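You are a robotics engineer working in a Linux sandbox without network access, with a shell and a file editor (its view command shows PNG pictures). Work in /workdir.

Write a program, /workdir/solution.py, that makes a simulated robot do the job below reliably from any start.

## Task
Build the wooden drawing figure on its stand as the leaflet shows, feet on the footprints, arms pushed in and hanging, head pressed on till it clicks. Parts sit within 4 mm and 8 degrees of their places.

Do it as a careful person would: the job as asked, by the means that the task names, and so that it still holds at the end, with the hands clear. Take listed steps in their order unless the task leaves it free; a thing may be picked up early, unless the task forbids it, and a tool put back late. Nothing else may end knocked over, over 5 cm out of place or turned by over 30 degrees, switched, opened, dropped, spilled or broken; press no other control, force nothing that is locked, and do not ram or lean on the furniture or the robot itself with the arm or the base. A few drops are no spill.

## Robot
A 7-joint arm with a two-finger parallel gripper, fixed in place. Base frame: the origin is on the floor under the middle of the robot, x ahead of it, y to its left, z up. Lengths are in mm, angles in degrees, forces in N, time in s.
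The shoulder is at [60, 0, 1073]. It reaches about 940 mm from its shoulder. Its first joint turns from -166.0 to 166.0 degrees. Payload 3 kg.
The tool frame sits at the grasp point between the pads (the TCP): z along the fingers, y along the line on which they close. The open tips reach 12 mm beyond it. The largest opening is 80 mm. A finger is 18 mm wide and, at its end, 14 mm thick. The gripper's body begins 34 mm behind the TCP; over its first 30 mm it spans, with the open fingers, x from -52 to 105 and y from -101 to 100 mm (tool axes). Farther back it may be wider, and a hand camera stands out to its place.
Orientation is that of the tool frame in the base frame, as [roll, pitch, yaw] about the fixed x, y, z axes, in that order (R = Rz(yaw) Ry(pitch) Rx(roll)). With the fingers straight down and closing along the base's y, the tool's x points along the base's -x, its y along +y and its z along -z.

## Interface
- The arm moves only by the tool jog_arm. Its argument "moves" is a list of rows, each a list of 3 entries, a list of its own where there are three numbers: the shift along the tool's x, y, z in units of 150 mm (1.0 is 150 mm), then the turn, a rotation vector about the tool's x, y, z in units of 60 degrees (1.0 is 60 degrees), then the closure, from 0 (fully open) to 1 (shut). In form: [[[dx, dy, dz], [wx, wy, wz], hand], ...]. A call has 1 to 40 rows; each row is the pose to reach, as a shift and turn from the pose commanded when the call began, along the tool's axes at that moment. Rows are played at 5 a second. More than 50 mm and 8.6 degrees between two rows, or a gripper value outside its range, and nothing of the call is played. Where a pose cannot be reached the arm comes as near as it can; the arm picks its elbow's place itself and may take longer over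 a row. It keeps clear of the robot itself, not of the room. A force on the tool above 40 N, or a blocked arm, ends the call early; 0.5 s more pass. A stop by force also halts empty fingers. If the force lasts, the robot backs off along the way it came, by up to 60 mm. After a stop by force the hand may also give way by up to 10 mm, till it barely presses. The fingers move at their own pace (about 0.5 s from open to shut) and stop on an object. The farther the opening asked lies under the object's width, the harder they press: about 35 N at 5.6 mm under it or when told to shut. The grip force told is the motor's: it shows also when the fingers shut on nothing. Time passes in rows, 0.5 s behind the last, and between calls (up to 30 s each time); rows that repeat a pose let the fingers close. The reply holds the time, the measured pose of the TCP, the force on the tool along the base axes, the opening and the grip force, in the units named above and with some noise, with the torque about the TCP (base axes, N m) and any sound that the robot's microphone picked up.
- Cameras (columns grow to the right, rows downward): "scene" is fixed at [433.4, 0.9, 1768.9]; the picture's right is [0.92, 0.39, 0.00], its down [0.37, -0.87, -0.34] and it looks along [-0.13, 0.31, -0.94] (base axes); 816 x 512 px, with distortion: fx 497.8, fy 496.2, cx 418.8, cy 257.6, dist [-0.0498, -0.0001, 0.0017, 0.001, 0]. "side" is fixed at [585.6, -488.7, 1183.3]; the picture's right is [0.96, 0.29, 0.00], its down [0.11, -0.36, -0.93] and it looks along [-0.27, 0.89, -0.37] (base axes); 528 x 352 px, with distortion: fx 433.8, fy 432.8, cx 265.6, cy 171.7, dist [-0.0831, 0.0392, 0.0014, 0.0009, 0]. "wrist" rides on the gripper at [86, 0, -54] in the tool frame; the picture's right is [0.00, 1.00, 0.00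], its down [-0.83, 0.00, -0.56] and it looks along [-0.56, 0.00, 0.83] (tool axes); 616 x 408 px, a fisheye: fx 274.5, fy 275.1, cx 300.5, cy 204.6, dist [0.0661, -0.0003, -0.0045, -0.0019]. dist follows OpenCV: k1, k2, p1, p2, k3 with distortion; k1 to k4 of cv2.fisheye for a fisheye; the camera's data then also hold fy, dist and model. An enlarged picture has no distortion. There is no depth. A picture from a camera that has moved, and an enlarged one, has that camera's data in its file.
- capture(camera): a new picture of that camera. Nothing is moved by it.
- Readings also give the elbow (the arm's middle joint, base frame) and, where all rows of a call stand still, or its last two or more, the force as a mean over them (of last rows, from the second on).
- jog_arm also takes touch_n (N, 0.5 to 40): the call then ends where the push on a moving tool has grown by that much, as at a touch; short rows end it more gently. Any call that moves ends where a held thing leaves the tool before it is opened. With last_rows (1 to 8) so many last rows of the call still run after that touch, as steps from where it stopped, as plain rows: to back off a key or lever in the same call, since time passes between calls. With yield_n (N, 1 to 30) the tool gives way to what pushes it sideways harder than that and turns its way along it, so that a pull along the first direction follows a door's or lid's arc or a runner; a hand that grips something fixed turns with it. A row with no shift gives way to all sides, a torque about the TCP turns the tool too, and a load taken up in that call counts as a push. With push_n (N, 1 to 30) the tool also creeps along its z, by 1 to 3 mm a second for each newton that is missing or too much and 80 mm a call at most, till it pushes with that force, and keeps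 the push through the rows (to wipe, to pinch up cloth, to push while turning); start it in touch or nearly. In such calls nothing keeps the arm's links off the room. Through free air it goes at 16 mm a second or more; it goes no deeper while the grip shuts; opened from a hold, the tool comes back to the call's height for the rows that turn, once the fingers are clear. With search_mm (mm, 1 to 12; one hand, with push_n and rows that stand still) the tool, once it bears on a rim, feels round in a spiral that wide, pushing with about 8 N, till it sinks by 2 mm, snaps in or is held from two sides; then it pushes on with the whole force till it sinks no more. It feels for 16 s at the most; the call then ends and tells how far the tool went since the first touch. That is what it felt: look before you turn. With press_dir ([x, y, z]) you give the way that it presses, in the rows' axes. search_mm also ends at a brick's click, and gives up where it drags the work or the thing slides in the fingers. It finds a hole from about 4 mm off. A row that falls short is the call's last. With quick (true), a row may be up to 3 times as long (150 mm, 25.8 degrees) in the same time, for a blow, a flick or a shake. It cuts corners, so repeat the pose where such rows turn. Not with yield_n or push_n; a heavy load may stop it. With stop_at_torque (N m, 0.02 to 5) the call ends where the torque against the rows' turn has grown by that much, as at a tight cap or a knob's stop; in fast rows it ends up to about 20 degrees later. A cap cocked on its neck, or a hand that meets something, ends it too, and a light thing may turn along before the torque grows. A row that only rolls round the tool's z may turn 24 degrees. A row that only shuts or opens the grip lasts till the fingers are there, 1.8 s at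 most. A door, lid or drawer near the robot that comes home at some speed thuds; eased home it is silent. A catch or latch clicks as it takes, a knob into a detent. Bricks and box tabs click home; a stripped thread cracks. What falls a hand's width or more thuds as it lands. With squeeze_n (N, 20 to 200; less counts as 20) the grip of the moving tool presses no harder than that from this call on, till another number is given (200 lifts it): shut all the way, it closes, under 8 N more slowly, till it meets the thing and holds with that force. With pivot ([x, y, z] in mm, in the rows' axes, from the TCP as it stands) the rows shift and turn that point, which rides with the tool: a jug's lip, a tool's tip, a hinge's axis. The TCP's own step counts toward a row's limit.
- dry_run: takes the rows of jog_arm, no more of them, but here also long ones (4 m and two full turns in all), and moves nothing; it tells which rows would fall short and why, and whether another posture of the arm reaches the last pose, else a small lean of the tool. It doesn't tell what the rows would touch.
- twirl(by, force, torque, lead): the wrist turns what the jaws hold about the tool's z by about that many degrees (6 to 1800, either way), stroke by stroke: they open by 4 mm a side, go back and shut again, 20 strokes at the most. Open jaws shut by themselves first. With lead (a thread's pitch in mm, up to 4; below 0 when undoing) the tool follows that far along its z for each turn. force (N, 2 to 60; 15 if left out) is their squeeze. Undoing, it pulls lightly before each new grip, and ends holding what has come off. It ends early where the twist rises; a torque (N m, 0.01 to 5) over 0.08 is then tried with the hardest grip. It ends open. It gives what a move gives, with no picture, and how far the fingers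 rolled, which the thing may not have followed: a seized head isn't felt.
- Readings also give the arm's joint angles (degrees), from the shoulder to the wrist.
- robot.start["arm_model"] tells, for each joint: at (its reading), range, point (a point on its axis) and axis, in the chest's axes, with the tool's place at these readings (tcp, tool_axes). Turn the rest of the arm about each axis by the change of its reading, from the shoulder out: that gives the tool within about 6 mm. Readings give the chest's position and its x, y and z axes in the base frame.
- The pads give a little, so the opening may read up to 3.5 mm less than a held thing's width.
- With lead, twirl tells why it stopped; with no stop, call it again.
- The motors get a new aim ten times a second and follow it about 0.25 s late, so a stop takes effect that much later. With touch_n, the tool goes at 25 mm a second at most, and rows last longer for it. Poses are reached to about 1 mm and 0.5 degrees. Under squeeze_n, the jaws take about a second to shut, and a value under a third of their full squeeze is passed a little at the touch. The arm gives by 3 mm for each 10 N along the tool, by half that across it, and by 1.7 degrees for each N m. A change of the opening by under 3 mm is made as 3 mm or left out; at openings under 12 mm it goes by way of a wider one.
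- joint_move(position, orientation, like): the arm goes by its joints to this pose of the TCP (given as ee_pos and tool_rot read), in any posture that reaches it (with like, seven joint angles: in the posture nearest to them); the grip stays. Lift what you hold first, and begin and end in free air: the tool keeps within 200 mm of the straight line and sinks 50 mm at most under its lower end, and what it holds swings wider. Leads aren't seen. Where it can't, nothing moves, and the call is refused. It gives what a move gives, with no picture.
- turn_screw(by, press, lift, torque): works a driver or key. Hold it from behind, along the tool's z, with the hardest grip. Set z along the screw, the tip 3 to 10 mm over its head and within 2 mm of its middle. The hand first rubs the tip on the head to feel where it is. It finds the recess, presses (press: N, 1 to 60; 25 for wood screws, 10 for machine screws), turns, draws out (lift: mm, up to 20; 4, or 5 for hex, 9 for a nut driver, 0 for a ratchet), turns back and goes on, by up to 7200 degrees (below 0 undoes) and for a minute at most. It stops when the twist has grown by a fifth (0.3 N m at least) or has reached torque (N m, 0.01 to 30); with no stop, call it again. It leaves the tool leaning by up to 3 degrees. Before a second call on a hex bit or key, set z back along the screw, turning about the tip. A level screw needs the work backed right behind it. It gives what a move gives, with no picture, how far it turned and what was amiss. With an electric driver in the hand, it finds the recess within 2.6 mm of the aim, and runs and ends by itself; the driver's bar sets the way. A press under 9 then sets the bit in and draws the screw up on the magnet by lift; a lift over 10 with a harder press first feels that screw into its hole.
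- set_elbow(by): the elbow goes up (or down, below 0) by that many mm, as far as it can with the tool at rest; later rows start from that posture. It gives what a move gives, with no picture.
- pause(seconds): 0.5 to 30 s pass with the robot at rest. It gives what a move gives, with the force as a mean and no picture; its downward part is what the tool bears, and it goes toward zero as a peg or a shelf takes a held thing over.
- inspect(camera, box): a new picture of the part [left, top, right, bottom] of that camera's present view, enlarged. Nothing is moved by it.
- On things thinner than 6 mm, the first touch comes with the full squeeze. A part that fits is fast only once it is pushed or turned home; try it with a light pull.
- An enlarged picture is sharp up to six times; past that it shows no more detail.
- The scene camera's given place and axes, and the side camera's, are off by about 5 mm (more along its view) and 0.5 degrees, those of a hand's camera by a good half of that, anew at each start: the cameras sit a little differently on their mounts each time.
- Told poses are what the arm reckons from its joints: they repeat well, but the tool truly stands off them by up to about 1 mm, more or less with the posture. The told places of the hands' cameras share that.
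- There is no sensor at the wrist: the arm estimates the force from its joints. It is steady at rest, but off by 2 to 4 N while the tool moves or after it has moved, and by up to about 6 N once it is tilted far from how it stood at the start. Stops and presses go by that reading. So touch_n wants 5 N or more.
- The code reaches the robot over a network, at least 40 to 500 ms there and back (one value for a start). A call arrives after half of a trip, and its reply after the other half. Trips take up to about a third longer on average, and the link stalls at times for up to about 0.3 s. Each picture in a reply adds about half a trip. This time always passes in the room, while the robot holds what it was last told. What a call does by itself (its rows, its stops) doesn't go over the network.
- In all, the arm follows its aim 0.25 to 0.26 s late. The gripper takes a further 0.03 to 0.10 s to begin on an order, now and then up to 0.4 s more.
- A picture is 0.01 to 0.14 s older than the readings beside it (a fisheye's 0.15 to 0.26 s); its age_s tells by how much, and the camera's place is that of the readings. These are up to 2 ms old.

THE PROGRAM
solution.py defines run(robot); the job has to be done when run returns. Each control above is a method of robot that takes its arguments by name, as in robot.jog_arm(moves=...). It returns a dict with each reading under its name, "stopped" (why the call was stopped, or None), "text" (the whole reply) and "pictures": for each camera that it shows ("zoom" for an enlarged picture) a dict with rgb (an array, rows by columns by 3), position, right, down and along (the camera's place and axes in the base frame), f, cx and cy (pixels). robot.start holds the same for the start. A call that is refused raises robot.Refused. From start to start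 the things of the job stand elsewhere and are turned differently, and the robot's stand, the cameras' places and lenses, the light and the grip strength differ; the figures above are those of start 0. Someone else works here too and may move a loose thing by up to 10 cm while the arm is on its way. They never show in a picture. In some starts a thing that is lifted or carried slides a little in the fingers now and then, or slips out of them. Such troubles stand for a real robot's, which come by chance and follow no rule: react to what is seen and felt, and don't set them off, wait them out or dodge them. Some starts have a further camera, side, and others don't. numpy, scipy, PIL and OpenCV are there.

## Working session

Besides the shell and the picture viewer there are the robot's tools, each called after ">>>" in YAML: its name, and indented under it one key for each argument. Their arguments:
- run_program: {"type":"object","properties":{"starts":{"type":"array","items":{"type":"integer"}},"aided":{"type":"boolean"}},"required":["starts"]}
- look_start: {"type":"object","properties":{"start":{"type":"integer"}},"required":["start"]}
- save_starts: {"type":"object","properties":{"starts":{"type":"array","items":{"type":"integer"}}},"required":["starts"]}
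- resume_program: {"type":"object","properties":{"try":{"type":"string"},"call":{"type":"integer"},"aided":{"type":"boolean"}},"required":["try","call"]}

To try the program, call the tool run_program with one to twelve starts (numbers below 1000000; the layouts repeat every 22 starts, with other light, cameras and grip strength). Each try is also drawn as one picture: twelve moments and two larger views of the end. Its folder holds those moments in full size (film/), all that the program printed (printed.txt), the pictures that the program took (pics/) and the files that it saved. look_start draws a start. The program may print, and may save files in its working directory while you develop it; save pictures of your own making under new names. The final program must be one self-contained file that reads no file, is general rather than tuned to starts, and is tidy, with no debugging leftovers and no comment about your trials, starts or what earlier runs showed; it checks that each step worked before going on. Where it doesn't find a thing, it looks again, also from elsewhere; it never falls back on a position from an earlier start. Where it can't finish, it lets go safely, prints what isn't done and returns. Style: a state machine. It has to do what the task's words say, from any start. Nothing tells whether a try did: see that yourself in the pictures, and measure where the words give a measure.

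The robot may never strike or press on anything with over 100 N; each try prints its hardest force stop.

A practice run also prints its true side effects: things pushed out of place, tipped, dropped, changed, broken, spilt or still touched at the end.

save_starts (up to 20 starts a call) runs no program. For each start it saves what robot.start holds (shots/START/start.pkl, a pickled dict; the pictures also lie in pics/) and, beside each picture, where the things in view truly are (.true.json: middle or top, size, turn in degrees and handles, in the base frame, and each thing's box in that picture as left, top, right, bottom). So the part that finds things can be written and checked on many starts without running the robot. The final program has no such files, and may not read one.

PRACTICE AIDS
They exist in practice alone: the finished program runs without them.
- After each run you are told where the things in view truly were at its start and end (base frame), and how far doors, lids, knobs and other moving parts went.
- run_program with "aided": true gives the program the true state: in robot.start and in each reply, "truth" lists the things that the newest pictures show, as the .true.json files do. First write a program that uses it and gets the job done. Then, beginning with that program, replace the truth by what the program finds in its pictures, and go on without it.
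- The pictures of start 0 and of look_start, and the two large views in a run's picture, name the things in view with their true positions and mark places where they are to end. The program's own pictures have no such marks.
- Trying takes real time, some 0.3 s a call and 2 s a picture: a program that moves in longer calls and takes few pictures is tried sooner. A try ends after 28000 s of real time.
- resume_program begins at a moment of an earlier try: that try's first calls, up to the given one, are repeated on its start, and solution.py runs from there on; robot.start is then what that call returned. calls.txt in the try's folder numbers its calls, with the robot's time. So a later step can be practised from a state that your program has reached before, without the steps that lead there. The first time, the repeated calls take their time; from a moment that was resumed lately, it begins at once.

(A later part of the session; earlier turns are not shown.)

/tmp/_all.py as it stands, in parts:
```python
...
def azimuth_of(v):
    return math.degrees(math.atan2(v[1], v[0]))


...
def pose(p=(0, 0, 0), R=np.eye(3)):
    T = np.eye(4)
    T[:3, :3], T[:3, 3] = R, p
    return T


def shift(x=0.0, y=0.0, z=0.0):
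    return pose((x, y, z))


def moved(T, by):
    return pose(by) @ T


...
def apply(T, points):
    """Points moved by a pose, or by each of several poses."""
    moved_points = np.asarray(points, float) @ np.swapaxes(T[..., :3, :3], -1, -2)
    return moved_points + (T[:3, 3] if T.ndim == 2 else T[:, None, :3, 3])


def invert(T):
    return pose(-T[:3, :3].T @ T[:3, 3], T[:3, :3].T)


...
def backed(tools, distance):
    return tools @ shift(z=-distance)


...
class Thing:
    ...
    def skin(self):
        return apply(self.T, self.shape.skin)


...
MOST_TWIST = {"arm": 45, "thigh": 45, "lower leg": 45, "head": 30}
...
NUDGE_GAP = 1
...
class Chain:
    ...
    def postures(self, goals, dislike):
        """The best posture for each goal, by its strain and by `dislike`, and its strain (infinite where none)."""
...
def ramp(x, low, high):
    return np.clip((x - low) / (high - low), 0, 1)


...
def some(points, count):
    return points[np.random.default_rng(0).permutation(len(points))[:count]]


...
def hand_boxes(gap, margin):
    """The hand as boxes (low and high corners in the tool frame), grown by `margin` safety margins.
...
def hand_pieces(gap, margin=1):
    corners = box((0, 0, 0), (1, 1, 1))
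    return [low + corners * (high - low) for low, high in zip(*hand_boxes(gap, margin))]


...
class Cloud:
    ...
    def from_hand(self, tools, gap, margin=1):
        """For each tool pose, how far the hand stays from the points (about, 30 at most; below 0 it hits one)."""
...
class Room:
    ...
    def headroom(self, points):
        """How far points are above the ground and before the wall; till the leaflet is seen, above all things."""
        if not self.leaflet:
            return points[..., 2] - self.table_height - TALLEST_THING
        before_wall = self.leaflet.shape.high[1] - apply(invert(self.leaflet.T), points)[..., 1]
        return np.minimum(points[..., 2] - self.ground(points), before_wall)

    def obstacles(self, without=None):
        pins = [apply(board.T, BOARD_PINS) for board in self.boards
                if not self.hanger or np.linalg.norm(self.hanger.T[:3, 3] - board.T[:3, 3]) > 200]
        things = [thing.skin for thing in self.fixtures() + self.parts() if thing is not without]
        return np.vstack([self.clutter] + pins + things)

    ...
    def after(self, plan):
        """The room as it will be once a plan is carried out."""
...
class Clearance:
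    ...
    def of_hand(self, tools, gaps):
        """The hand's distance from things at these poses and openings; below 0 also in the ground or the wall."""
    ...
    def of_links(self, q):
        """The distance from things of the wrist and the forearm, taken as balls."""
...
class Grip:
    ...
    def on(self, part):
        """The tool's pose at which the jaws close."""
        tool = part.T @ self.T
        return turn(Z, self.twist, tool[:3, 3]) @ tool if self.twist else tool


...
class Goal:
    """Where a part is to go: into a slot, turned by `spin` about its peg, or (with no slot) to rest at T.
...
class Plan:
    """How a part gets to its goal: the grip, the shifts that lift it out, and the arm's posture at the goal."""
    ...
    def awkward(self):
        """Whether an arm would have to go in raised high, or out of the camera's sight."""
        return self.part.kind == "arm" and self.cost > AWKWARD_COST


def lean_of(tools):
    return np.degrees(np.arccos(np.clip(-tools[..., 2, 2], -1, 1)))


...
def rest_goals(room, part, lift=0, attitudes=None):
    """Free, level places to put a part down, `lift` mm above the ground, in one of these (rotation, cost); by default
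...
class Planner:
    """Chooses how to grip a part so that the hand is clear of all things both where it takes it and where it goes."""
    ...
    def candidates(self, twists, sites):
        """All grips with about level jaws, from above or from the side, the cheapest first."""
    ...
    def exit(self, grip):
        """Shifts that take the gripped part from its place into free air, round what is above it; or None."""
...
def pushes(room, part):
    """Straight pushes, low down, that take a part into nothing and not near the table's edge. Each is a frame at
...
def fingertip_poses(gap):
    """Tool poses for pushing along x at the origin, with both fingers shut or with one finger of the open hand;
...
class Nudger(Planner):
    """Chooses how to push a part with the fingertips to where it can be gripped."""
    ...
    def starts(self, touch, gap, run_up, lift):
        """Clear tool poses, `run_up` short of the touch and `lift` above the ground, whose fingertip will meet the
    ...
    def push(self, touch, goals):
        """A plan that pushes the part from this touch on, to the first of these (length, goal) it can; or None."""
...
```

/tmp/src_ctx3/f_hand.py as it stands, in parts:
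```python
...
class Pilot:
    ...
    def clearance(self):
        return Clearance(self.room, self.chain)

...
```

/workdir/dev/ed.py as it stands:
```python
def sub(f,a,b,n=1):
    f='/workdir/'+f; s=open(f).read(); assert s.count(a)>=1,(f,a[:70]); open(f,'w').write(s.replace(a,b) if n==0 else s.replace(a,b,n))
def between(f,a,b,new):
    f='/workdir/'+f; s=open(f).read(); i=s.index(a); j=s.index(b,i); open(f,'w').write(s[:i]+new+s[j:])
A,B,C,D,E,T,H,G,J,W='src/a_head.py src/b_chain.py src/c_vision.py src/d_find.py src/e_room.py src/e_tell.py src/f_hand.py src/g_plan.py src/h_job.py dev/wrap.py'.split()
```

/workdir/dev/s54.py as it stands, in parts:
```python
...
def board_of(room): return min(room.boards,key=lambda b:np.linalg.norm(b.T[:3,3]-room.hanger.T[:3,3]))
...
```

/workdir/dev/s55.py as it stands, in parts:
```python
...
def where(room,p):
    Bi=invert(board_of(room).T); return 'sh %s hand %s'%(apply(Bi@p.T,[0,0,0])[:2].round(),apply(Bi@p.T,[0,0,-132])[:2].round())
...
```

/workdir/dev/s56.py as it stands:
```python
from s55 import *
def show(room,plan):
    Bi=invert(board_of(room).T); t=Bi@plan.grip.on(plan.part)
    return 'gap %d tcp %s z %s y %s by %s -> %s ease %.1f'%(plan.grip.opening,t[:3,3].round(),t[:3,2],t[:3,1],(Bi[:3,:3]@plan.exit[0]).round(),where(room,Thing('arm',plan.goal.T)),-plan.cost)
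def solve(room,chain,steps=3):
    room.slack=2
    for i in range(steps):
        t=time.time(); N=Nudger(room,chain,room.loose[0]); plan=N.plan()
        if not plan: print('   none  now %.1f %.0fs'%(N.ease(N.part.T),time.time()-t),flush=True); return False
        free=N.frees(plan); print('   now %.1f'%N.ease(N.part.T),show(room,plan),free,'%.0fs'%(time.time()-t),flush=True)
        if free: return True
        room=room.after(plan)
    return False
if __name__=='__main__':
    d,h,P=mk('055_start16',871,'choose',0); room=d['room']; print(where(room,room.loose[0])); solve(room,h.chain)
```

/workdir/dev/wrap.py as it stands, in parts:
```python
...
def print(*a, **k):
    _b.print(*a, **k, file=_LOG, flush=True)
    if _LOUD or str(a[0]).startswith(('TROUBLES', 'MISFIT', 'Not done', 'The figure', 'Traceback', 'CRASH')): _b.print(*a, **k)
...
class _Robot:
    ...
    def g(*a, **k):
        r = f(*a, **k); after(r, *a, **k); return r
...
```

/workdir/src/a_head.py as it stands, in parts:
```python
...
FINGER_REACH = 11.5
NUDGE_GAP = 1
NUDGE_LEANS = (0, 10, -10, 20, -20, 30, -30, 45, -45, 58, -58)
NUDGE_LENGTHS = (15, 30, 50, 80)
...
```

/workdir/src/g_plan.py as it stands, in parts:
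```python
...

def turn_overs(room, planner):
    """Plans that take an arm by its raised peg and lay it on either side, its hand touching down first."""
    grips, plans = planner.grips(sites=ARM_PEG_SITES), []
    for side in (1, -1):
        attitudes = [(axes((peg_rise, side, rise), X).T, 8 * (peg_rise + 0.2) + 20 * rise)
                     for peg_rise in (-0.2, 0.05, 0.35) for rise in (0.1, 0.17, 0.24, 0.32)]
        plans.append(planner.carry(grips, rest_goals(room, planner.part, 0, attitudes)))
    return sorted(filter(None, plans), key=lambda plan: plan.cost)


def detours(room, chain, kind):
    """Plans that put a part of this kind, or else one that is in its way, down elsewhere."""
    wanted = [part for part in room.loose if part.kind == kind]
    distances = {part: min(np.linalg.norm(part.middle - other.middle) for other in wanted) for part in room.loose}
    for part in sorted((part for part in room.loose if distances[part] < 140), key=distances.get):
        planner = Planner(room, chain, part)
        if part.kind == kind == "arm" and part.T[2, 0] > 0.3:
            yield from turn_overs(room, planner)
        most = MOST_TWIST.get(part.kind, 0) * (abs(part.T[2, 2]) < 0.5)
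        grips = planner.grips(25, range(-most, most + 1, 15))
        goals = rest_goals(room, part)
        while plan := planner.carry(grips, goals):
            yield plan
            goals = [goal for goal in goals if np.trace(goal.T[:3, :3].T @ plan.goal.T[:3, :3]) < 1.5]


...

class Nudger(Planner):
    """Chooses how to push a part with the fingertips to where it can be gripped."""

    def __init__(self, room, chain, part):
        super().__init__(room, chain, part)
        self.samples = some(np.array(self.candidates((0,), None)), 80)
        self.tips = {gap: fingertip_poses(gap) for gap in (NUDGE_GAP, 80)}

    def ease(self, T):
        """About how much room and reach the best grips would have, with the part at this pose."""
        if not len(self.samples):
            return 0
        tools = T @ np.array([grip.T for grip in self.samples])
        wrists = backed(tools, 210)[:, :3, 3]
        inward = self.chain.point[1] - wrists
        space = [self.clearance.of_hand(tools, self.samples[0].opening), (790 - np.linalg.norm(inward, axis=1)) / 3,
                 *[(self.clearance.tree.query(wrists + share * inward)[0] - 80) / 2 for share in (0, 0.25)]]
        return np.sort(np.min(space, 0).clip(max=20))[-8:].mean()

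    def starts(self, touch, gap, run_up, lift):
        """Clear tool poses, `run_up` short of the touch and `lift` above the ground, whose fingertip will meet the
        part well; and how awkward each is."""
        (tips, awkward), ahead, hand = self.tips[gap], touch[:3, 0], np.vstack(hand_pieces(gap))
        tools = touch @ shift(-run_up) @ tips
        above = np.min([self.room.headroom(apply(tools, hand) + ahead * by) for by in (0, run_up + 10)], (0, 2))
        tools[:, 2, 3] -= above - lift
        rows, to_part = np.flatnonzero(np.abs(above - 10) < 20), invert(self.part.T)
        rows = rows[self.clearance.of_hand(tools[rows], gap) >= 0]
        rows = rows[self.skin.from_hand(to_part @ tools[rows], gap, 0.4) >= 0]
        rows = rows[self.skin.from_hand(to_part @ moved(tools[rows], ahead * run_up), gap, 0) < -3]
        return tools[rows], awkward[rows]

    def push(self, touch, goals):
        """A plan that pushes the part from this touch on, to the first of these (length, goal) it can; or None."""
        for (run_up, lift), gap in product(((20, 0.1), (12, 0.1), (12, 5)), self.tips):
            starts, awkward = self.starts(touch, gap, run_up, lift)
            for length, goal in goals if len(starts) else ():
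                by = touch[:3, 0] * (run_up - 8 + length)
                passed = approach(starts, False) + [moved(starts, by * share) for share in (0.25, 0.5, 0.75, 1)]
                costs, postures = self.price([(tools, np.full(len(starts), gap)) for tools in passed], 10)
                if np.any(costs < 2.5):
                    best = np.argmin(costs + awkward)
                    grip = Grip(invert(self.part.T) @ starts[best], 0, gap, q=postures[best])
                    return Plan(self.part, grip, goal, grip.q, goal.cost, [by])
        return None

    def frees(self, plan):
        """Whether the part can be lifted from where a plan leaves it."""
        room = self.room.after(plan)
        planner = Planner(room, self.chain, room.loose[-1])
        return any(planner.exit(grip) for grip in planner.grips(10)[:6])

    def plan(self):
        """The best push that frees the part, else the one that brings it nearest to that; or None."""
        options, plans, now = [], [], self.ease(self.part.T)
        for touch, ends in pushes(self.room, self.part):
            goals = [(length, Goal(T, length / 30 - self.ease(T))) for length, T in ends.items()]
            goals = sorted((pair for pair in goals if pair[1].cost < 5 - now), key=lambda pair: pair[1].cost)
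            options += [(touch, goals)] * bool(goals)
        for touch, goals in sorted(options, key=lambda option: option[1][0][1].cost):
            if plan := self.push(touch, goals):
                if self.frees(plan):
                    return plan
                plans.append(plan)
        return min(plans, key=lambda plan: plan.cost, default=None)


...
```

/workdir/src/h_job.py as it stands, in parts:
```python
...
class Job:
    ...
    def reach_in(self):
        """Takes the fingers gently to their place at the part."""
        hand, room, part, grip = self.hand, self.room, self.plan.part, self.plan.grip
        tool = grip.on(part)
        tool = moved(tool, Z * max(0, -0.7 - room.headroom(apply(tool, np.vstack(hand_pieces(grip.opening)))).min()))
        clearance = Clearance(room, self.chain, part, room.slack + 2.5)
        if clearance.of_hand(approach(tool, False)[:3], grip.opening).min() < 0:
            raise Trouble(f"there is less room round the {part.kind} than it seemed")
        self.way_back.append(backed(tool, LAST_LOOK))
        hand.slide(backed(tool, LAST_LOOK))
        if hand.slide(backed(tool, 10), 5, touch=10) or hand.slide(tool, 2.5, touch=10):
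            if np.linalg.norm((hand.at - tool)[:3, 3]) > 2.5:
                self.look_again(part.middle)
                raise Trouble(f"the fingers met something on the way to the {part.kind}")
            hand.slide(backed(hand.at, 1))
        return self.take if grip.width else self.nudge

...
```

```bash
cd /workdir/dev; cat > s58.py <<'E'
from s56 import *
d,h,P=mk('055_start16',871,'choose',0); room=d['room']; room.slack=2; p=room.loose[0]; chain=h.chain
B=board_of(room); Bi=invert(B.T)
N=Nudger(room,chain,p); L=list(pushes(room,p))
names='f1 f2 f3 g1 g2 g3 body body2 back cam flange handle lead'.split()
obs=room.obstacles(p)
def limit(t,gap):
    lo,hi=hand_boxes(gap,1); loc=apply(invert(t),obs); dd=(np.abs(loc[:,None]-(lo+hi)/2)-(hi-lo)/2).max(2).min(0); return ' '.join('%s %.0f'%(names[i],dd[i]) for i in np.argsort(dd)[:3])
for touch,ends in L:
    c=(Bi@touch)[:3,3]; az=azimuth_of((Bi@touch)[:3,0])
    if c[1]<56 and c[0]<10 and -30<az<45:
        print(c.round(),round(az),list(ends))
        for gap in (1,80):
            tips,aw=N.tips[gap]; hand=np.vstack(hand_pieces(gap)); tools=touch@shift(-12)@tips
            above=room.headroom(apply(tools,hand)).min(1); tools[:,2,3]-=above-0.1
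            rows=np.flatnonzero(np.abs(above-10)<20); sp=N.clearance.of_hand(tools[rows],gap)
            for i in np.argsort(-sp)[:3]:
                t=tools[rows[i]]; print('    gap',gap,'sp %.1f above %.1f'%(sp[i],above[rows[i]]),(Bi@t)[:3,2],(Bi@t)[:3,0],limit(t,gap),'| skin',N.skin.from_hand(invert(p.T)@t,gap,.4).round(1),N.skin.from_hand(invert(p.T)@moved(t,touch[:3,0]*12),gap,0).round(1))
print()
for touch,ends in L:
    c=(Bi@touch)[:3,3]; az=azimuth_of((Bi@touch)[:3,0])
    if c[1]>110 and c[0]<5 and -100<az<20:
      for gap in (1,80):
        S,aw=N.starts(touch,gap,20,0.1)
        if not len(S): continue
        q,strain=chain.postures(S,lambda q:9*ramp(N.clearance.of_links(q),25,0)); ok=np.isfinite(strain)
        print(c.round(),round(az),gap,len(S),'reach',ok.sum(),'links',N.clearance.of_links(q[ok]).round() if ok.any() else '', [((Bi@t)[:3,2].round(1).tolist()) for t in S[ok][:3]])
E
time python s58.py
```

```text
[ 3. 51. 11.] -21 [15, 30]
    gap 1 sp -12.9 above -7.3 [-0.08  0.49 -0.87] [ 0.14 -0.85 -0.5 ] back -15 g1 -2 f1 -1 | skin [0.7] [4.2]
    gap 1 sp -13.8 above -7.3 [-0.32  0.39 -0.87] [ 0.55 -0.67 -0.5 ] back -16 handle -6 g1 -3 | skin [-1.2] [2.7]
    gap 1 sp -14.0 above -7.3 [ 0.18  0.47 -0.87] [-0.3  -0.81 -0.5 ] back -16 f1 -5 body -3 | skin [4.7] [5.5]
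    gap 80 sp -0.2 above -3.9 [ 0.12  0.52 -0.85] [ 0.14 -0.85 -0.5 ] f1 -2 back 2 handle 3 | skin [5.1] [2.3]
    gap 80 sp -0.3 above 0.5 [-0.72  0.05 -0.69] [-0.66  0.25  0.71] f1 -3 cam 4 f2 5 | skin [-3.3] [-2.8]
    gap 80 sp -1.0 above 3.7 [ 0.15  0.36 -0.92] [ 0.15 -0.93 -0.34] handle -5 flange -4 f1 -3 | skin [6.1] [-0.7]
[ 5. 49. 11.] -6 [15, 30, 50]
    gap 1 sp -9.1 above -7.2 [-0.21  0.46 -0.87] [ 0.36 -0.79 -0.5 ] back -11 handle 0 g1 2 | skin [0.8] [4.6]
    gap 1 sp -9.3 above -7.2 [ 0.05  0.5  -0.87] [-0.08 -0.86 -0.5 ] back -12 f1 1 g1 2 | skin [4.8] [5.6]
    gap 1 sp -9.6 above 3.8 [-0.46 -0.21 -0.87] [-0.79 -0.36  0.5 ] flange -15 cam -12 body -11 | skin [-1.5] [-1.8]
    gap 80 sp 3.6 above -3.8 [-0.01  0.53 -0.85] [ 0.36 -0.79 -0.5 ] f1 2 back 2 handle 3 | skin [4.4] [2.5]
    gap 80 sp 3.0 above -3.8 [ 0.25  0.47 -0.85] [-0.08 -0.86 -0.5 ] f1 1 body 4 f2 5 | skin [5.] [3.2]
    gap 80 sp 2.7 above 0.6 [-0.71 -0.14 -0.69] [-0.7   0.07  0.71] f1 1 f2 3 body 8 | skin [-3.3] [-3.8]
[ 7. 49. 11.] 9 [15, 30, 50, 80]
    gap 1 sp -4.9 above 3.8 [-0.49 -0.08 -0.87] [-0.85 -0.14  0.5 ] flange -9 cam -8 body -4 | skin [-2.5] [-2.4]
    gap 1 sp -5.1 above -7.2 [-0.08  0.49 -0.87] [ 0.14 -0.85 -0.5 ] back -7 f1 4 g1 4 | skin [4.9] [5.7]
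    gap 1 sp -6.8 above -7.2 [-0.32  0.39 -0.87] [ 0.55 -0.67 -0.5 ] back -9 handle -1 g1 3 | skin [1.] [4.8]
    gap 80 sp 6.2 above -3.8 [ 0.12  0.52 -0.85] [ 0.14 -0.85 -0.5 ] f1 4 back 8 handle 10 | skin [5.2] [3.1]
    gap 80 sp 5.9 above 0.6 [-0.72  0.05 -0.69] [-0.66  0.25  0.71] f1 4 f2 8 cam 11 | skin [-0.2] [-2.2]
    gap 80 sp 3.3 above -3.8 [ 0.37  0.39 -0.85] [-0.3  -0.81 -0.5 ] body 1 f1 2 f3 4 | skin [7.3] [3.]
[ 8. 48. 11.] 24 [15, 30, 50]
    gap 1 sp -2.0 above -7.3 [-0.21  0.46 -0.87] [ 0.36 -0.79 -0.5 ] back -5 handle 7 f1 7 | skin [5.] [5.8]
    gap 1 sp -3.4 above -7.3 [ 0.05  0.5  -0.87] [-0.08 -0.86 -0.5 ] back -6 f1 5 g1 6 | skin [8.2] [6.]
    gap 1 sp -4.8 above -7.3 [-0.5   0.05 -0.87] [ 0.86 -0.08 -0.5 ] handle -8 back -5 flange -2 | skin [-0.5] [2.4]
    gap 80 sp 8.1 above -3.8 [-0.01  0.53 -0.85] [ 0.36 -0.79 -0.5 ] back 6 f1 7 handle 9 | skin [5.2] [3.1]
    gap 80 sp 7.6 above 0.5 [-0.71 -0.14 -0.69] [-0.7   0.07  0.71] f2 6 f1 7 body 10 | skin [-0.9] [-1.8]
    gap 80 sp 7.3 above -3.8 [ 0.25  0.47 -0.85] [-0.08 -0.86 -0.5 ] f1 5 body 9 f2 9 | skin [7.2] [2.9]

[-19. 185.   4.] -96 1 23 reach 0 links  []
[-19. 185.   4.] -96 80 79 reach 0 links  []
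[  3. 192.   9.] -96 1 10 reach 0 links  []
[  3. 192.   9.] -96 80 152 reach 0 links  []
[-20. 183.   3.] -81 1 23 reach 0 links  []
[-20. 183.   3.] -81 80 76 reach 0 links  []
[  3. 192.   8.] -81 1 9 reach 0 links  []
[  3. 192.   8.] -81 80 146 reach 0 links  []
[-24. 181.   2.] -66 1 26 reach 0 links  []
[-24. 181.   2.] -66 80 74 reach 2 links [-27. -22.] [[-0.2, 0.4, -0.9], [-0.2, 0.4, -0.9]]
[-12. 186.   3.] -66 1 37 reach 0 links  []
[-12. 186.   3.] -66 80 65 reach 2 links [-30. -26.] [[-0.2, 0.4, -0.9], [-0.2, 0.4, -0.9]]
[  0. 190.   7.] -66 1 37 reach 0 links  []
[  0. 190.   7.] -66 80 101 reach 0 links  []
[-17. 185.   2.] -51 1 35 reach 0 links  []
[-17. 185.   2.] -51 80 72 reach 1 links [-36.] [[0.3, 0.4, -0.9]]
[ -5. 155.   9.] -36 1 9 reach 0 links  []
[ -5. 155.   9.] -36 80 11 reach 0 links  []
[-21. 182.   2.] -36 1 11 reach 0 links  []
[-21. 182.   2.] -36 80 68 reach 0 links  []
[  5. 196.   7.] -36 1 7 reach 0 links  []
[  5. 196.   7.] -36 80 69 reach 1 links [-32.] [[-0.0, 0.5, -0.8]]
[ -1. 124.   7.] -21 1 4 reach 0 links  []
[ -1. 124.   7.] -21 80 12 reach 0 links  []
[ -2. 139.   9.] -21 1 18 reach 0 links  []
[ -2. 139.   9.] -21 80 18 reach 0 links  []
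[ -4. 154.   9.] -21 1 20 reach 0 links  []
[ -4. 154.   9.] -21 80 31 reach 0 links  []
[-22. 175.   2.] -21 1 13 reach 0 links  []
[-22. 175.   2.] -21 80 53 reach 0 links  []
[-18. 188.   2.] -21 1 28 reach 0 links  []
[-18. 188.   2.] -21 80 51 reach 2 links [-38. -33.] [[0.0, 0.5, -0.9], [0.1, 0.5, -0.9]]
[  1. 195.   9.] -21 1 8 reach 0 links  []
[  1. 195.   9.] -21 80 58 reach 2 links [-29. -35.] [[0.3, 0.6, -0.7], [0.2, 0.5, -0.8]]
[  1. 115.   7.] -6 1 1 reach 0 links  []
[  1. 115.   7.] -6 80 9 reach 0 links  []
[  0. 128.   9.] -6 1 6 reach 0 links  []
[  0. 128.   9.] -6 80 25 reach 0 links  []
[ -1. 141.   9.] -6 1 14 reach 0 links  []
[ -1. 141.   9.] -6 80 29 reach 0 links  []
[ -2. 154.   9.] -6 1 19 reach 0 links  []
[ -2. 154.   9.] -6 80 38 reach 1 links [3.] [[0.5, 0.2, -0.8]]
[ -1. 167.   9.] -6 1 1 reach 0 links  []
[ -1. 167.   9.] -6 80 7 reach 0 links  []
[-20. 182.   2.] -6 1 9 reach 0 links  []
[-20. 182.   2.] -6 80 55 reach 0 links  []
[  1. 113.   7.] 9 80 7 reach 0 links  []
[  0. 126.   7.] 9 1 6 reach 0 links  []
[  0. 126.   7.] 9 80 18 reach 1 links [16.] [[-0.5, 0.2, -0.8]]
[ -1. 139.   9.] 9 1 14 reach 0 links  []
[ -1. 139.   9.] 9 80 29 reach 0 links  []
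[ -1. 152.   9.] 9 1 16 reach 0 links  []
[ -1. 152.   9.] 9 80 37 reach 0 links  []
[ -2. 165.   9.] 9 1 15 reach 0 links  []
[ -2. 165.   9.] 9 80 34 reach 0 links  []
[-19. 175.   2.] 9 1 9 reach 0 links  []
[-19. 175.   2.] 9 80 47 reach 2 links [-17. -17.] [[-0.1, 0.2, -1.0], [-0.1, 0.2, -1.0]]
real	0m8.883s
user	0m9.311s
sys	0m0.312s
```

```bash
cd /workdir; python - <<'E'
exec(open('/workdir/dev/ed.py').read())
between(G,'class Nudger','    def push(self','''class Nudger(Planner):
    """Chooses how to push a part with the fingertips to where it can be gripped."""

    def __init__(self, room, chain, part):
        super().__init__(room, chain, part)
        unlike = {(grip.T[2, 3] // 12, grip.twist, *np.round(2 * grip.T[:3, :3]).ravel()): grip
                  for grip in self.candidates(twists_for(part)[::3], None)[::-1]}
        self.samples = some(np.array(list(unlike.values())), 200)
        self.tips = {gap: fingertip_poses(gap) for gap in (NUDGE_GAP, 80)}

    def wrist_room(self, tools):
        """A rough measure of the room and the reach that the wrist has to spare at these poses."""
        wrists = backed(tools, 210)[:, :3, 3]
        inward = self.chain.point[1] - wrists
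        space = [(self.clearance.tree.query(wrists + share * inward)[0] - 80) / 2 for share in (0, 0.25)]
        return np.min([(WRIST_REACH - np.linalg.norm(inward, axis=1)) / 3, *space], 0)

    def ease(self, T):
        """About how much room the best grips would have, with the part at this pose."""
        part = Thing(self.part.kind, T)
        tools, gaps = np.array([grip.on(part) for grip in self.samples]), [grip.opening - 7 for grip in self.samples]
        space = np.minimum(self.clearance.of_hand(tools, gaps), self.wrist_room(tools))
        return np.sort(space.clip(max=15))[-4:].mean()

    def starts(self, touch, gap, run_up, lift):
        """Clear tool poses, `run_up` short of the touch and `lift` above the lowest, whose fingertip will meet the
        part well; and how awkward each is."""
        (tips, awkward), ahead, hand = self.tips[gap], touch[:3, 0], np.vstack(hand_pieces(gap))
        tools = touch @ shift(-run_up) @ tips
        above = np.min([self.room.headroom(apply(tools, hand) + ahead * by) for by in (0, run_up + 10)], (0, 2))
        tools[:, 2, 3] -= above + GROUND_GRACE - lift
        rows, to_part = np.flatnonzero((np.abs(above - 10) < 20) & (self.wrist_room(tools) > -5)), invert(self.part.T)
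        rows = rows[self.clearance.of_hand(tools[rows], gap) >= 0]
        rows = rows[self.skin.from_hand(to_part @ tools[rows], gap, 0.4) >= 0]
        rows = rows[self.skin.from_hand(to_part @ moved(tools[rows], ahead * run_up), gap, 0) < -2]
        return tools[rows], awkward[rows]

''')
sub(G,'product(((20, 0.1), (12, 0.1), (12, 5)), self.tips)','product(((20, 0), (12, 0), (12, 5)), self.tips)')
sub(G,'''        return any(planner.exit(grip) for grip in planner.grips(10)[:6])''','''        return any(planner.exit(grip) for grip in planner.grips(10, twists_for(self.part))[:10])''')
sub(G,'''        options, plans, now = [], [], self.ease(self.part.T)
''','''        if not len(self.samples):
            return None
        options, plans, now = [], [], self.ease(self.part.T)
''')
sub(G,'''        most = MOST_TWIST.get(part.kind, 0) * (abs(part.T[2, 2]) < 0.5)
        grips = planner.grips(25, range(-most, most + 1, 15))
        goals = rest_goals(room, part)
''','''        grips, goals = planner.grips(25, twists_for(part)), rest_goals(room, part)
''')
sub(G,'''def turn_overs(''','''def twists_for(part):
    """The angles by which the jaws may come askew to a part."""
    most = MOST_TWIST.get(part.kind, 0) * (abs(part.T[2, 2]) < 0.5)
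    return range(-most, most + 1, 15)


def turn_overs(''')
sub(J,'max(0, -0.7 - room.headroom(apply(tool, np.vstack(hand_pieces(grip.opening)))).min()))','XXX')
sub(J,'''        tool = moved(tool, Z * XXX
''','''        above = room.headroom(apply(tool, np.vstack(hand_pieces(grip.opening)))).min()
        tool = moved(tool, Z * max(0, -GROUND_GRACE - above))
''')
sub(A,'NUDGE_GAP = 1\n','GROUND_GRACE = 0.7\nWRIST_REACH = 790\nNUDGE_GAP = 1\n')
E
cd dev; time python s56.py; python s57.py
```

```text
sh [  6. 181.] hand [ 9. 49.]
   now -5.7 gap 80 tcp [25. 71. 26.] z [-0.47  0.25 -0.85] y [-0.2  -0.96 -0.18] by [ 4. 42.  0.] -> sh [  5. 211.] hand [12. 79.] ease -5.6 False 65s
   now -3.8 gap 80 tcp [ -2. 130.  32.] z [-0.52  0.12 -0.85] y [ 0.06 -0.98 -0.18] by [18. -7. -0.] -> sh [  2. 204.] hand [27. 74.] ease -3.4 False 151s
   now -2.9 gap 80 tcp [ 14. 133.  26.] z [-0.47  0.25 -0.85] y [0.2  0.96 0.18] by [62. -6. -0.] -> sh [  3. 178.] hand [85. 75.] ease -1.9 True 17s
106 0.5501487255096436 99
4.477205276489258 -5.742940336571867
[-20. 183.   3.] -81 {15: -5.9, 30: -6.1, 50: -5.1, 80: 4.4} [0, 4, 0, 1, 0, 1] 0.1
[-24. 181.   2.] -66 {15: -6.0, 30: -6.3, 50: -5.1, 80: 3.8} [0, 5, 0, 1, 0, 1] 0.1
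[ -2. 139.   9.] -21 {15: -4.4, 30: -4.6, 50: -3.4, 80: 3.5} [0, 0, 0, 0, 0, 0] 0.1
[  1. 115.   7.] -6 {15: -4.4, 30: -5.1, 50: 3.0} [0, 0, 0, 0, 0, 1] 0.2
[  0. 128.   9.] -6 {15: -4.8, 30: -4.4, 50: 0.4, 80: 2.2} [0, 0, 0, 0, 0, 0] 0.1
[ -1. 152.   9.] 9 {15: -5.3, 30: -3.8, 50: -2.1, 80: 2.0} [0, 0, 0, 0, 0, 0] 0.1
[-12. 186.   3.] -66 {15: -5.9, 30: -6.2, 50: -5.1, 80: 1.9} [0, 7, 0, 2, 0, 5] 0.1
[  1. 113.   7.] 9 {15: -5.5, 30: -5.2, 50: 0.5} [0, 0, 0, 0, 0, 0] 0.2
[  0. 126.   7.] 9 {15: -5.6, 30: -5.0, 50: 0.3, 80: -3.8} [0, 0, 0, 0, 0, 0] 0.1
[ -1. 139.   9.] 9 {15: -5.3, 30: -5.4, 50: -2.5, 80: 0.1} [0, 0, 0, 0, 0, 0] 0.1
[ -4. 154.   9.] -21 {15: -5.5, 30: -4.9, 50: -3.8, 80: -0.6} [0, 1, 0, 0, 0, 1] 0.1
[ 7. 49. 11.] 9 {15: -5.3, 30: -5.2, 50: -7.9, 80: -0.6} [0, 0, 0, 0, 0, 0] 0.2
[ 5. 61. 11.] 9 {15: -5.3, 30: -5.2, 50: -7.9, 80: -0.6} [0, 0, 0, 0, 0, 0] 0.2
[ -1. 141.   9.] -6 {15: -5.9, 30: -5.1, 50: -3.8, 80: -1.1} [0, 0, 0, 0, 0, 0] 0.1
[ 3. 61. 11.] 24 {15: -5.5, 30: -6.4, 50: -5.2, 80: -1.9} [0, 1, 0, 0, 0, 0] 0.2
[  0. 104.   7.] 24 {15: -5.7, 30: -5.6, 50: -2.4, 80: -6.2} [0, 0, 0, 1, 0, 0] 0.2
[ -5. 155.   9.] -36 {15: -5.9, 30: -5.6, 50: -4.2, 80: -2.6} [0, 0, 0, 0, 0, 0] 0.1
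[  2. 100.   7.] 9 {15: -5.0, 30: -6.5, 50: -2.6} [0, 0, 0, 0, 0, 0] 0.2
real	3m54.078s
user	3m54.447s
sys	0m0.288s
```

```bash
cd /workdir/dev; cat > s59.py <<'E'
from s56 import *
d,h,P=mk('055_start16',871,'choose',0); room=d['room']; room.slack=2; p=room.loose[0]; chain=h.chain
B=board_of(room); Bi=invert(B.T)
N=Nudger(room,chain,p); L=list(pushes(room,p))
names='f1 f2 f3 g1 g2 g3 body body2 back cam flange handle lead'.split()
obs=room.obstacles(p)
def limit(t,gap):
    lo,hi=hand_boxes(gap,1); loc=apply(invert(t),obs); dd=(np.abs(loc[:,None]-(lo+hi)/2)-(hi-lo)/2).max(2).min(0); return ' '.join('%s %.0f'%(names[i],dd[i]) for i in np.argsort(dd)[:3])
for touch,ends in L:
    c=(Bi@touch)[:3,3]; az=azimuth_of((Bi@touch)[:3,0])
    if c[1]<66 and c[0]<10 and -10<az<45:
        print(c.round(),round(az))
        for n,T in ends.items():
            r=room.after(Plan(p,None,Goal(T),None,0)); pl=Planner(r,chain,r.loose[-1]); G=pl.grips(10,twists_for(p))
            print('   ',n,where(room,r.loose[-1]),'ease %.1f'%N.ease(T),[(round(g.T[2,3]),g.twist,round(float(lean_of(g.on(r.loose[-1])))),bool(pl.exit(g))) for g in G[:4]])
        for gap in (80,):
            tips,aw=N.tips[gap]; hand=np.vstack(hand_pieces(gap)); tools=touch@shift(-12)@tips
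            above=room.headroom(apply(tools,hand)).min(1); tools[:,2,3]-=above+.7
            rows=np.flatnonzero(np.abs(above-10)<20); sp=N.clearance.cloud.from_hand(tools[rows],gap)+2
            for i in np.argsort(-sp)[:7]:
                t=tools[rows[i]]; print('       sp %.1f above %.1f'%(sp[i],above[rows[i]]),(Bi@t)[:3,2],(Bi@t)[:3,0],limit(t,gap),'| skin',N.skin.from_hand(invert(p.T)@t,gap,.4).round(1),N.skin.from_hand(invert(p.T)@moved(t,touch[:3,0]*12),gap,0).round(1),N.wrist_room(t[None]))
E
time python s59.py
```

```text
[ 5. 49. 11.] -6
    15 sh [  3. 179.] hand [25. 48.] ease -5.5 []
    30 sh [  1. 173.] hand [40. 47.] ease -6.4 []
    50 sh [ -0. 163.] hand [61. 46.] ease -9.6 []
       sp 4.0 above -3.8 [-0.01  0.53 -0.85] [ 0.36 -0.79 -0.5 ] f1 2 back 2 handle 2 | skin [4.5] [1.8] [26.03]
       sp 3.2 above 0.6 [-0.71 -0.14 -0.69] [-0.7   0.07  0.71] f1 1 f2 3 body 8 | skin [-3.8] [-4.3] [8.39]
       sp 2.3 above -3.8 [ 0.25  0.47 -0.85] [-0.08 -0.86 -0.5 ] f1 0 body 4 f2 5 | skin [4.6] [2.5] [28.65]
       sp 1.6 above -3.8 [-0.39  0.36 -0.85] [ 0.36 -0.79 -0.5 ] back -2 handle 0 g1 1 | skin [4.7] [-0.] [26.02]
       sp 1.4 above 3.7 [ 0.24  0.31 -0.92] [-0.09 -0.94 -0.34] flange -2 body -2 handle 0 | skin [2.7] [-0.8] [15.68]
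       sp 1.1 above 0.6 [ 0.57  0.44 -0.69] [0.41 0.58 0.71] cam -1 g1 -0 g2 1 | skin [5.4] [-0.1] [15.94]
       sp -0.3 above 2.3 [-0.51 -0.16 -0.85] [-0.86  0.08  0.5 ] flange -4 f1 -0 body -0 | skin [-2.1] [-4.3] [15.09]
[ 5. 63. 11.] -6
    15 sh [  3. 179.] hand [27. 49.] ease -5.2 []
    30 sh [  1. 173.] hand [44. 48.] ease -6.1 []
    50 sh [  1. 163.] hand [67. 49.] ease -8.1 [(-101, 30, 10, True), (-101, 30, 10, True)]
       sp -1.0 above 0.6 [-0.71 -0.14 -0.69] [-0.7   0.07  0.71] f1 -6 cam 1 f2 3 | skin [-5.1] [-3.3] [4.61]
       sp -2.2 above 2.2 [-0.51 -0.16 -0.85] [-0.86  0.08  0.5 ] f1 -6 flange -6 cam -3 | skin [-2.6] [-3.] [11.17]
       sp -4.1 above 0.6 [-0.54 -0.48 -0.69] [-0.64 -0.29  0.71] cam -7 f1 -7 f2 -3 | skin [-0.3] [-3.3] [-18.35]
       sp -4.3 above 2.2 [-0.36 -0.39 -0.85] [-0.79 -0.36  0.5 ] flange -12 body -9 cam -8 | skin [-1.6] [-3.] [-5.67]
       sp -5.1 above -3.8 [-0.47  0.25 -0.85] [ 0.86 -0.08 -0.5 ] back -13 f1 -7 handle -6 | skin [0.5] [-3.7] [11.53]
       sp -5.5 above -3.8 [-0.28  0.45 -0.85] [ 0.7 -0.5 -0.5] f1 -7 back -6 flange -3 | skin [0.1] [-4.3] [17.16]
       sp -5.8 above -3.8 [-0.01  0.53 -0.85] [ 0.36 -0.79 -0.5 ] f1 -8 back -3 f2 -2 | skin [1.7] [-3.8] [20.36]
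[ 7. 49. 11.] 9
    15 sh [  3. 182.] hand [25. 52.] ease -5.3 []
    30 sh [ -0. 181.] hand [40. 55.] ease -5.2 []
    50 sh [ -3. 175.] hand [61. 60.] ease -7.9 []
    80 sh [ -1. 161.] hand [91. 66.] ease -0.6 [(-56, 30, 10, False), (-89, 15, 10, True), (-56, 30, 10, False), (-89, 15, 10, True)]
       sp 6.0 above -3.8 [ 0.12  0.52 -0.85] [ 0.14 -0.85 -0.5 ] f1 4 back 8 handle 9 | skin [4.5] [2.4] [29.99]
       sp 5.8 above 0.6 [-0.72  0.05 -0.69] [-0.66  0.25  0.71] f1 4 f2 7 cam 11 | skin [-0.5] [-2.3] [22.65]
       sp 3.5 above 2.3 [-0.53 -0.02 -0.85] [-0.81  0.3   0.5 ] flange 1 cam 2 f1 3 | skin [-0.2] [-2.4] [19.1]
       sp 2.9 above -3.8 [ 0.37  0.39 -0.85] [-0.3  -0.81 -0.5 ] body 1 f1 2 f3 4 | skin [6.6] [2.3] [27.42]
       sp 2.5 above 0.6 [-0.65 -0.32 -0.69] [-0.7  -0.12  0.71] f2 1 body 2 f3 4 | skin [-3.8] [-3.8] [-2.9]
       sp 1.5 above 0.6 [ 0.44  0.57 -0.69] [0.25 0.66 0.71] cam -2 g1 3 g2 6 | skin [5.4] [-0.1] [38.26]
       sp 1.4 above -3.8 [-0.15  0.51 -0.85] [ 0.55 -0.67 -0.5 ] back -1 handle 2 f1 4 | skin [3.5] [1.9] [25.55]
[ 5. 61. 11.] 9
    15 sh [  3. 182.] hand [25. 52.] ease -5.3 []
    30 sh [ -0. 181.] hand [40. 55.] ease -5.2 []
    50 sh [ -3. 175.] hand [61. 60.] ease -7.9 []
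    80 sh [ -1. 161.] hand [91. 66.] ease -0.6 [(-56, 30, 10, False), (-89, 15, 10, True), (-56, 30, 10, False), (-89, 15, 10, True)]
       sp -0.1 above 0.6 [-0.72  0.05 -0.69] [-0.66  0.25  0.71] f1 -5 cam 0 f2 5 | skin [-1.] [-3.1] [19.21]
       sp -1.2 above 0.6 [-0.65 -0.32 -0.69] [-0.7  -0.12  0.71] f1 -6 f2 -1 cam 1 | skin [-4.8] [-3.] [-6.45]
       sp -2.4 above 2.3 [-0.45 -0.29 -0.85] [-0.85 -0.14  0.5 ] flange -9 f1 -6 body -5 | skin [-2.1] [-2.6] [3.48]
       sp -3.1 above -3.8 [ 0.12  0.52 -0.85] [ 0.14 -0.85 -0.5 ] f1 -5 back -1 handle 1 | skin [3.9] [-3.] [24.24]
       sp -3.3 above -3.8 [-0.15  0.51 -0.85] [ 0.55 -0.67 -0.5 ] f1 -5 back -3 handle -1 | skin [1.] [-3.6] [20.19]
       sp -3.3 above 0.6 [ 0.67  0.28 -0.69] [0.55 0.45 0.71] g2 -6 g1 -5 body -5 | skin [4.2] [-3.2] [-4.16]
       sp -3.5 above 3.7 [ 0.15  0.36 -0.92] [ 0.15 -0.93 -0.34] flange -7 f1 -6 body -5 | skin [5.] [-0.5] [11.97]
[ 8. 48. 11.] 24
    15 sh [  3. 186.] hand [23. 56.] ease -5.4 []
    30 sh [ -1. 189.] hand [37. 62.] ease -6.5 []
    50 sh [ -6. 188.] hand [56. 71.] ease -5.4 []
       sp 8.2 above -3.8 [-0.01  0.53 -0.85] [ 0.36 -0.79 -0.5 ] back 6 f1 7 handle 9 | skin [4.7] [2.4] [29.65]
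       sp 7.9 above 0.5 [-0.71 -0.14 -0.69] [-0.7   0.07  0.71] f2 6 f1 7 body 10 | skin [-1.5] [-2.4] [9.97]
       sp 7.7 above -3.8 [ 0.25  0.47 -0.85] [-0.08 -0.86 -0.5 ] f1 6 body 9 f2 9 | skin [6.5] [2.2] [31.94]
       sp 5.4 above 3.7 [ 0.24  0.31 -0.92] [-0.09 -0.94 -0.34] flange 3 body 3 back 4 | skin [0.8] [-1.2] [18.59]
       sp 5.0 above 0.5 [ 0.57  0.44 -0.69] [0.41 0.58 0.71] body 3 g3 5 g2 6 | skin [6.3] [-1.4] [19.29]
       sp 4.4 above 0.5 [-0.68  0.23 -0.69] [-0.58  0.41  0.71] cam 2 f1 5 f2 12 | skin [2.4] [-0.8] [36.85]
       sp 3.9 above -3.8 [-0.39  0.36 -0.85] [ 0.36 -0.79 -0.5 ] back 2 handle 5 g1 7 | skin [4.9] [1.6] [29.64]
[ 3. 61. 11.] 24
    15 sh [  3. 186.] hand [23. 56.] ease -5.5 []
    30 sh [ -1. 189.] hand [38. 63.] ease -6.4 []
    50 sh [ -5. 189.] hand [57. 72.] ease -5.2 []
    80 sh [ -8. 180.] hand [85. 86.] ease -1.9 [(-101, 0, 10, False), (-101, 0, 10, False), (-89, 30, 10, True), (-89, 30, 10, True)]
       sp -0.5 above -3.8 [ 0.25  0.47 -0.85] [-0.08 -0.86 -0.5 ] f1 -2 body 1 f2 1 | skin [4.8] [-1.8] [26.34]
       sp -0.5 above -3.8 [-0.01  0.53 -0.85] [ 0.36 -0.79 -0.5 ] f1 -3 back -2 handle -0 | skin [3.9] [-2.8] [23.66]
       sp -0.9 above 0.6 [-0.71 -0.14 -0.69] [-0.7   0.07  0.71] f1 -3 f2 2 body 7 | skin [-4.3] [-2.3] [7.05]
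       sp -1.6 above 0.6 [ 0.57  0.44 -0.69] [0.41 0.58 0.71] cam -5 g1 -3 g2 -2 | skin [4.2] [-2.2] [14.34]
       sp -1.7 above -3.8 [-0.28  0.45 -0.85] [ 0.7 -0.5 -0.5] back -7 f1 -3 handle -2 | skin [1.] [-4.] [19.29]
       sp -2.1 above 2.3 [-0.51 -0.16 -0.85] [-0.86  0.08  0.5 ] flange -6 f1 -4 f2 -1 | skin [-2.] [-1.7] [13.68]
       sp -2.8 above 0.6 [-0.68  0.23 -0.69] [-0.58  0.41  0.71] cam -6 f1 -3 f2 6 | skin [-3.] [-1.] [33.97]
[ 1. 60. 11.] 39
    15 sh [  3. 190.] hand [21. 59.] ease -6.3 []
    30 sh [ -1. 197.] hand [33. 69.] ease -6.8 []
    50 sh [ -7. 202.] hand [50. 83.] ease -5.2 []
    80 sh [-14. 202.] hand [ 74. 104.] ease -6.4 [(-101, 30, 10, True), (-101, 30, 10, True), (-101, 30, 10, True), (-101, 30, 10, True)]
       sp 2.5 above -3.8 [ 0.12  0.52 -0.85] [ 0.14 -0.85 -0.5 ] f1 1 back 5 handle 5 | skin [5.1] [-1.7] [27.53]
       sp 1.4 above 0.6 [-0.72  0.05 -0.69] [-0.66  0.25  0.71] f1 -1 f2 5 cam 6 | skin [-3.] [-1.1] [21.45]
       sp 1.3 above 0.6 [-0.65 -0.32 -0.69] [-0.7  -0.12  0.71] f1 -1 f2 -1 body 0 | skin [-3.3] [-2.2] [-4.17]
       sp 1.2 above -3.8 [ 0.37  0.39 -0.85] [-0.3  -0.81 -0.5 ] body -2 f1 -1 f2 0 | skin [5.5] [0.2] [25.]
       sp 0.4 above 3.7 [ 0.15  0.36 -0.92] [ 0.15 -0.93 -0.34] handle -5 flange -1 f1 -0 | skin [6.2] [-1.1] [14.82]
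       sp 0.3 above 0.6 [ 0.67  0.28 -0.69] [0.55 0.45 0.71] body -2 g3 -2 g2 -2 | skin [6.6] [-0.6] [-3.82]
       sp -0.5 above -3.8 [-0.47  0.25 -0.85] [ 0.55 -0.67 -0.5 ] handle -6 g1 -1 back 1 | skin [2.5] [-4.] [22.86]
real	1m1.177s
user	1m1.583s
sys	0m0.292s
```

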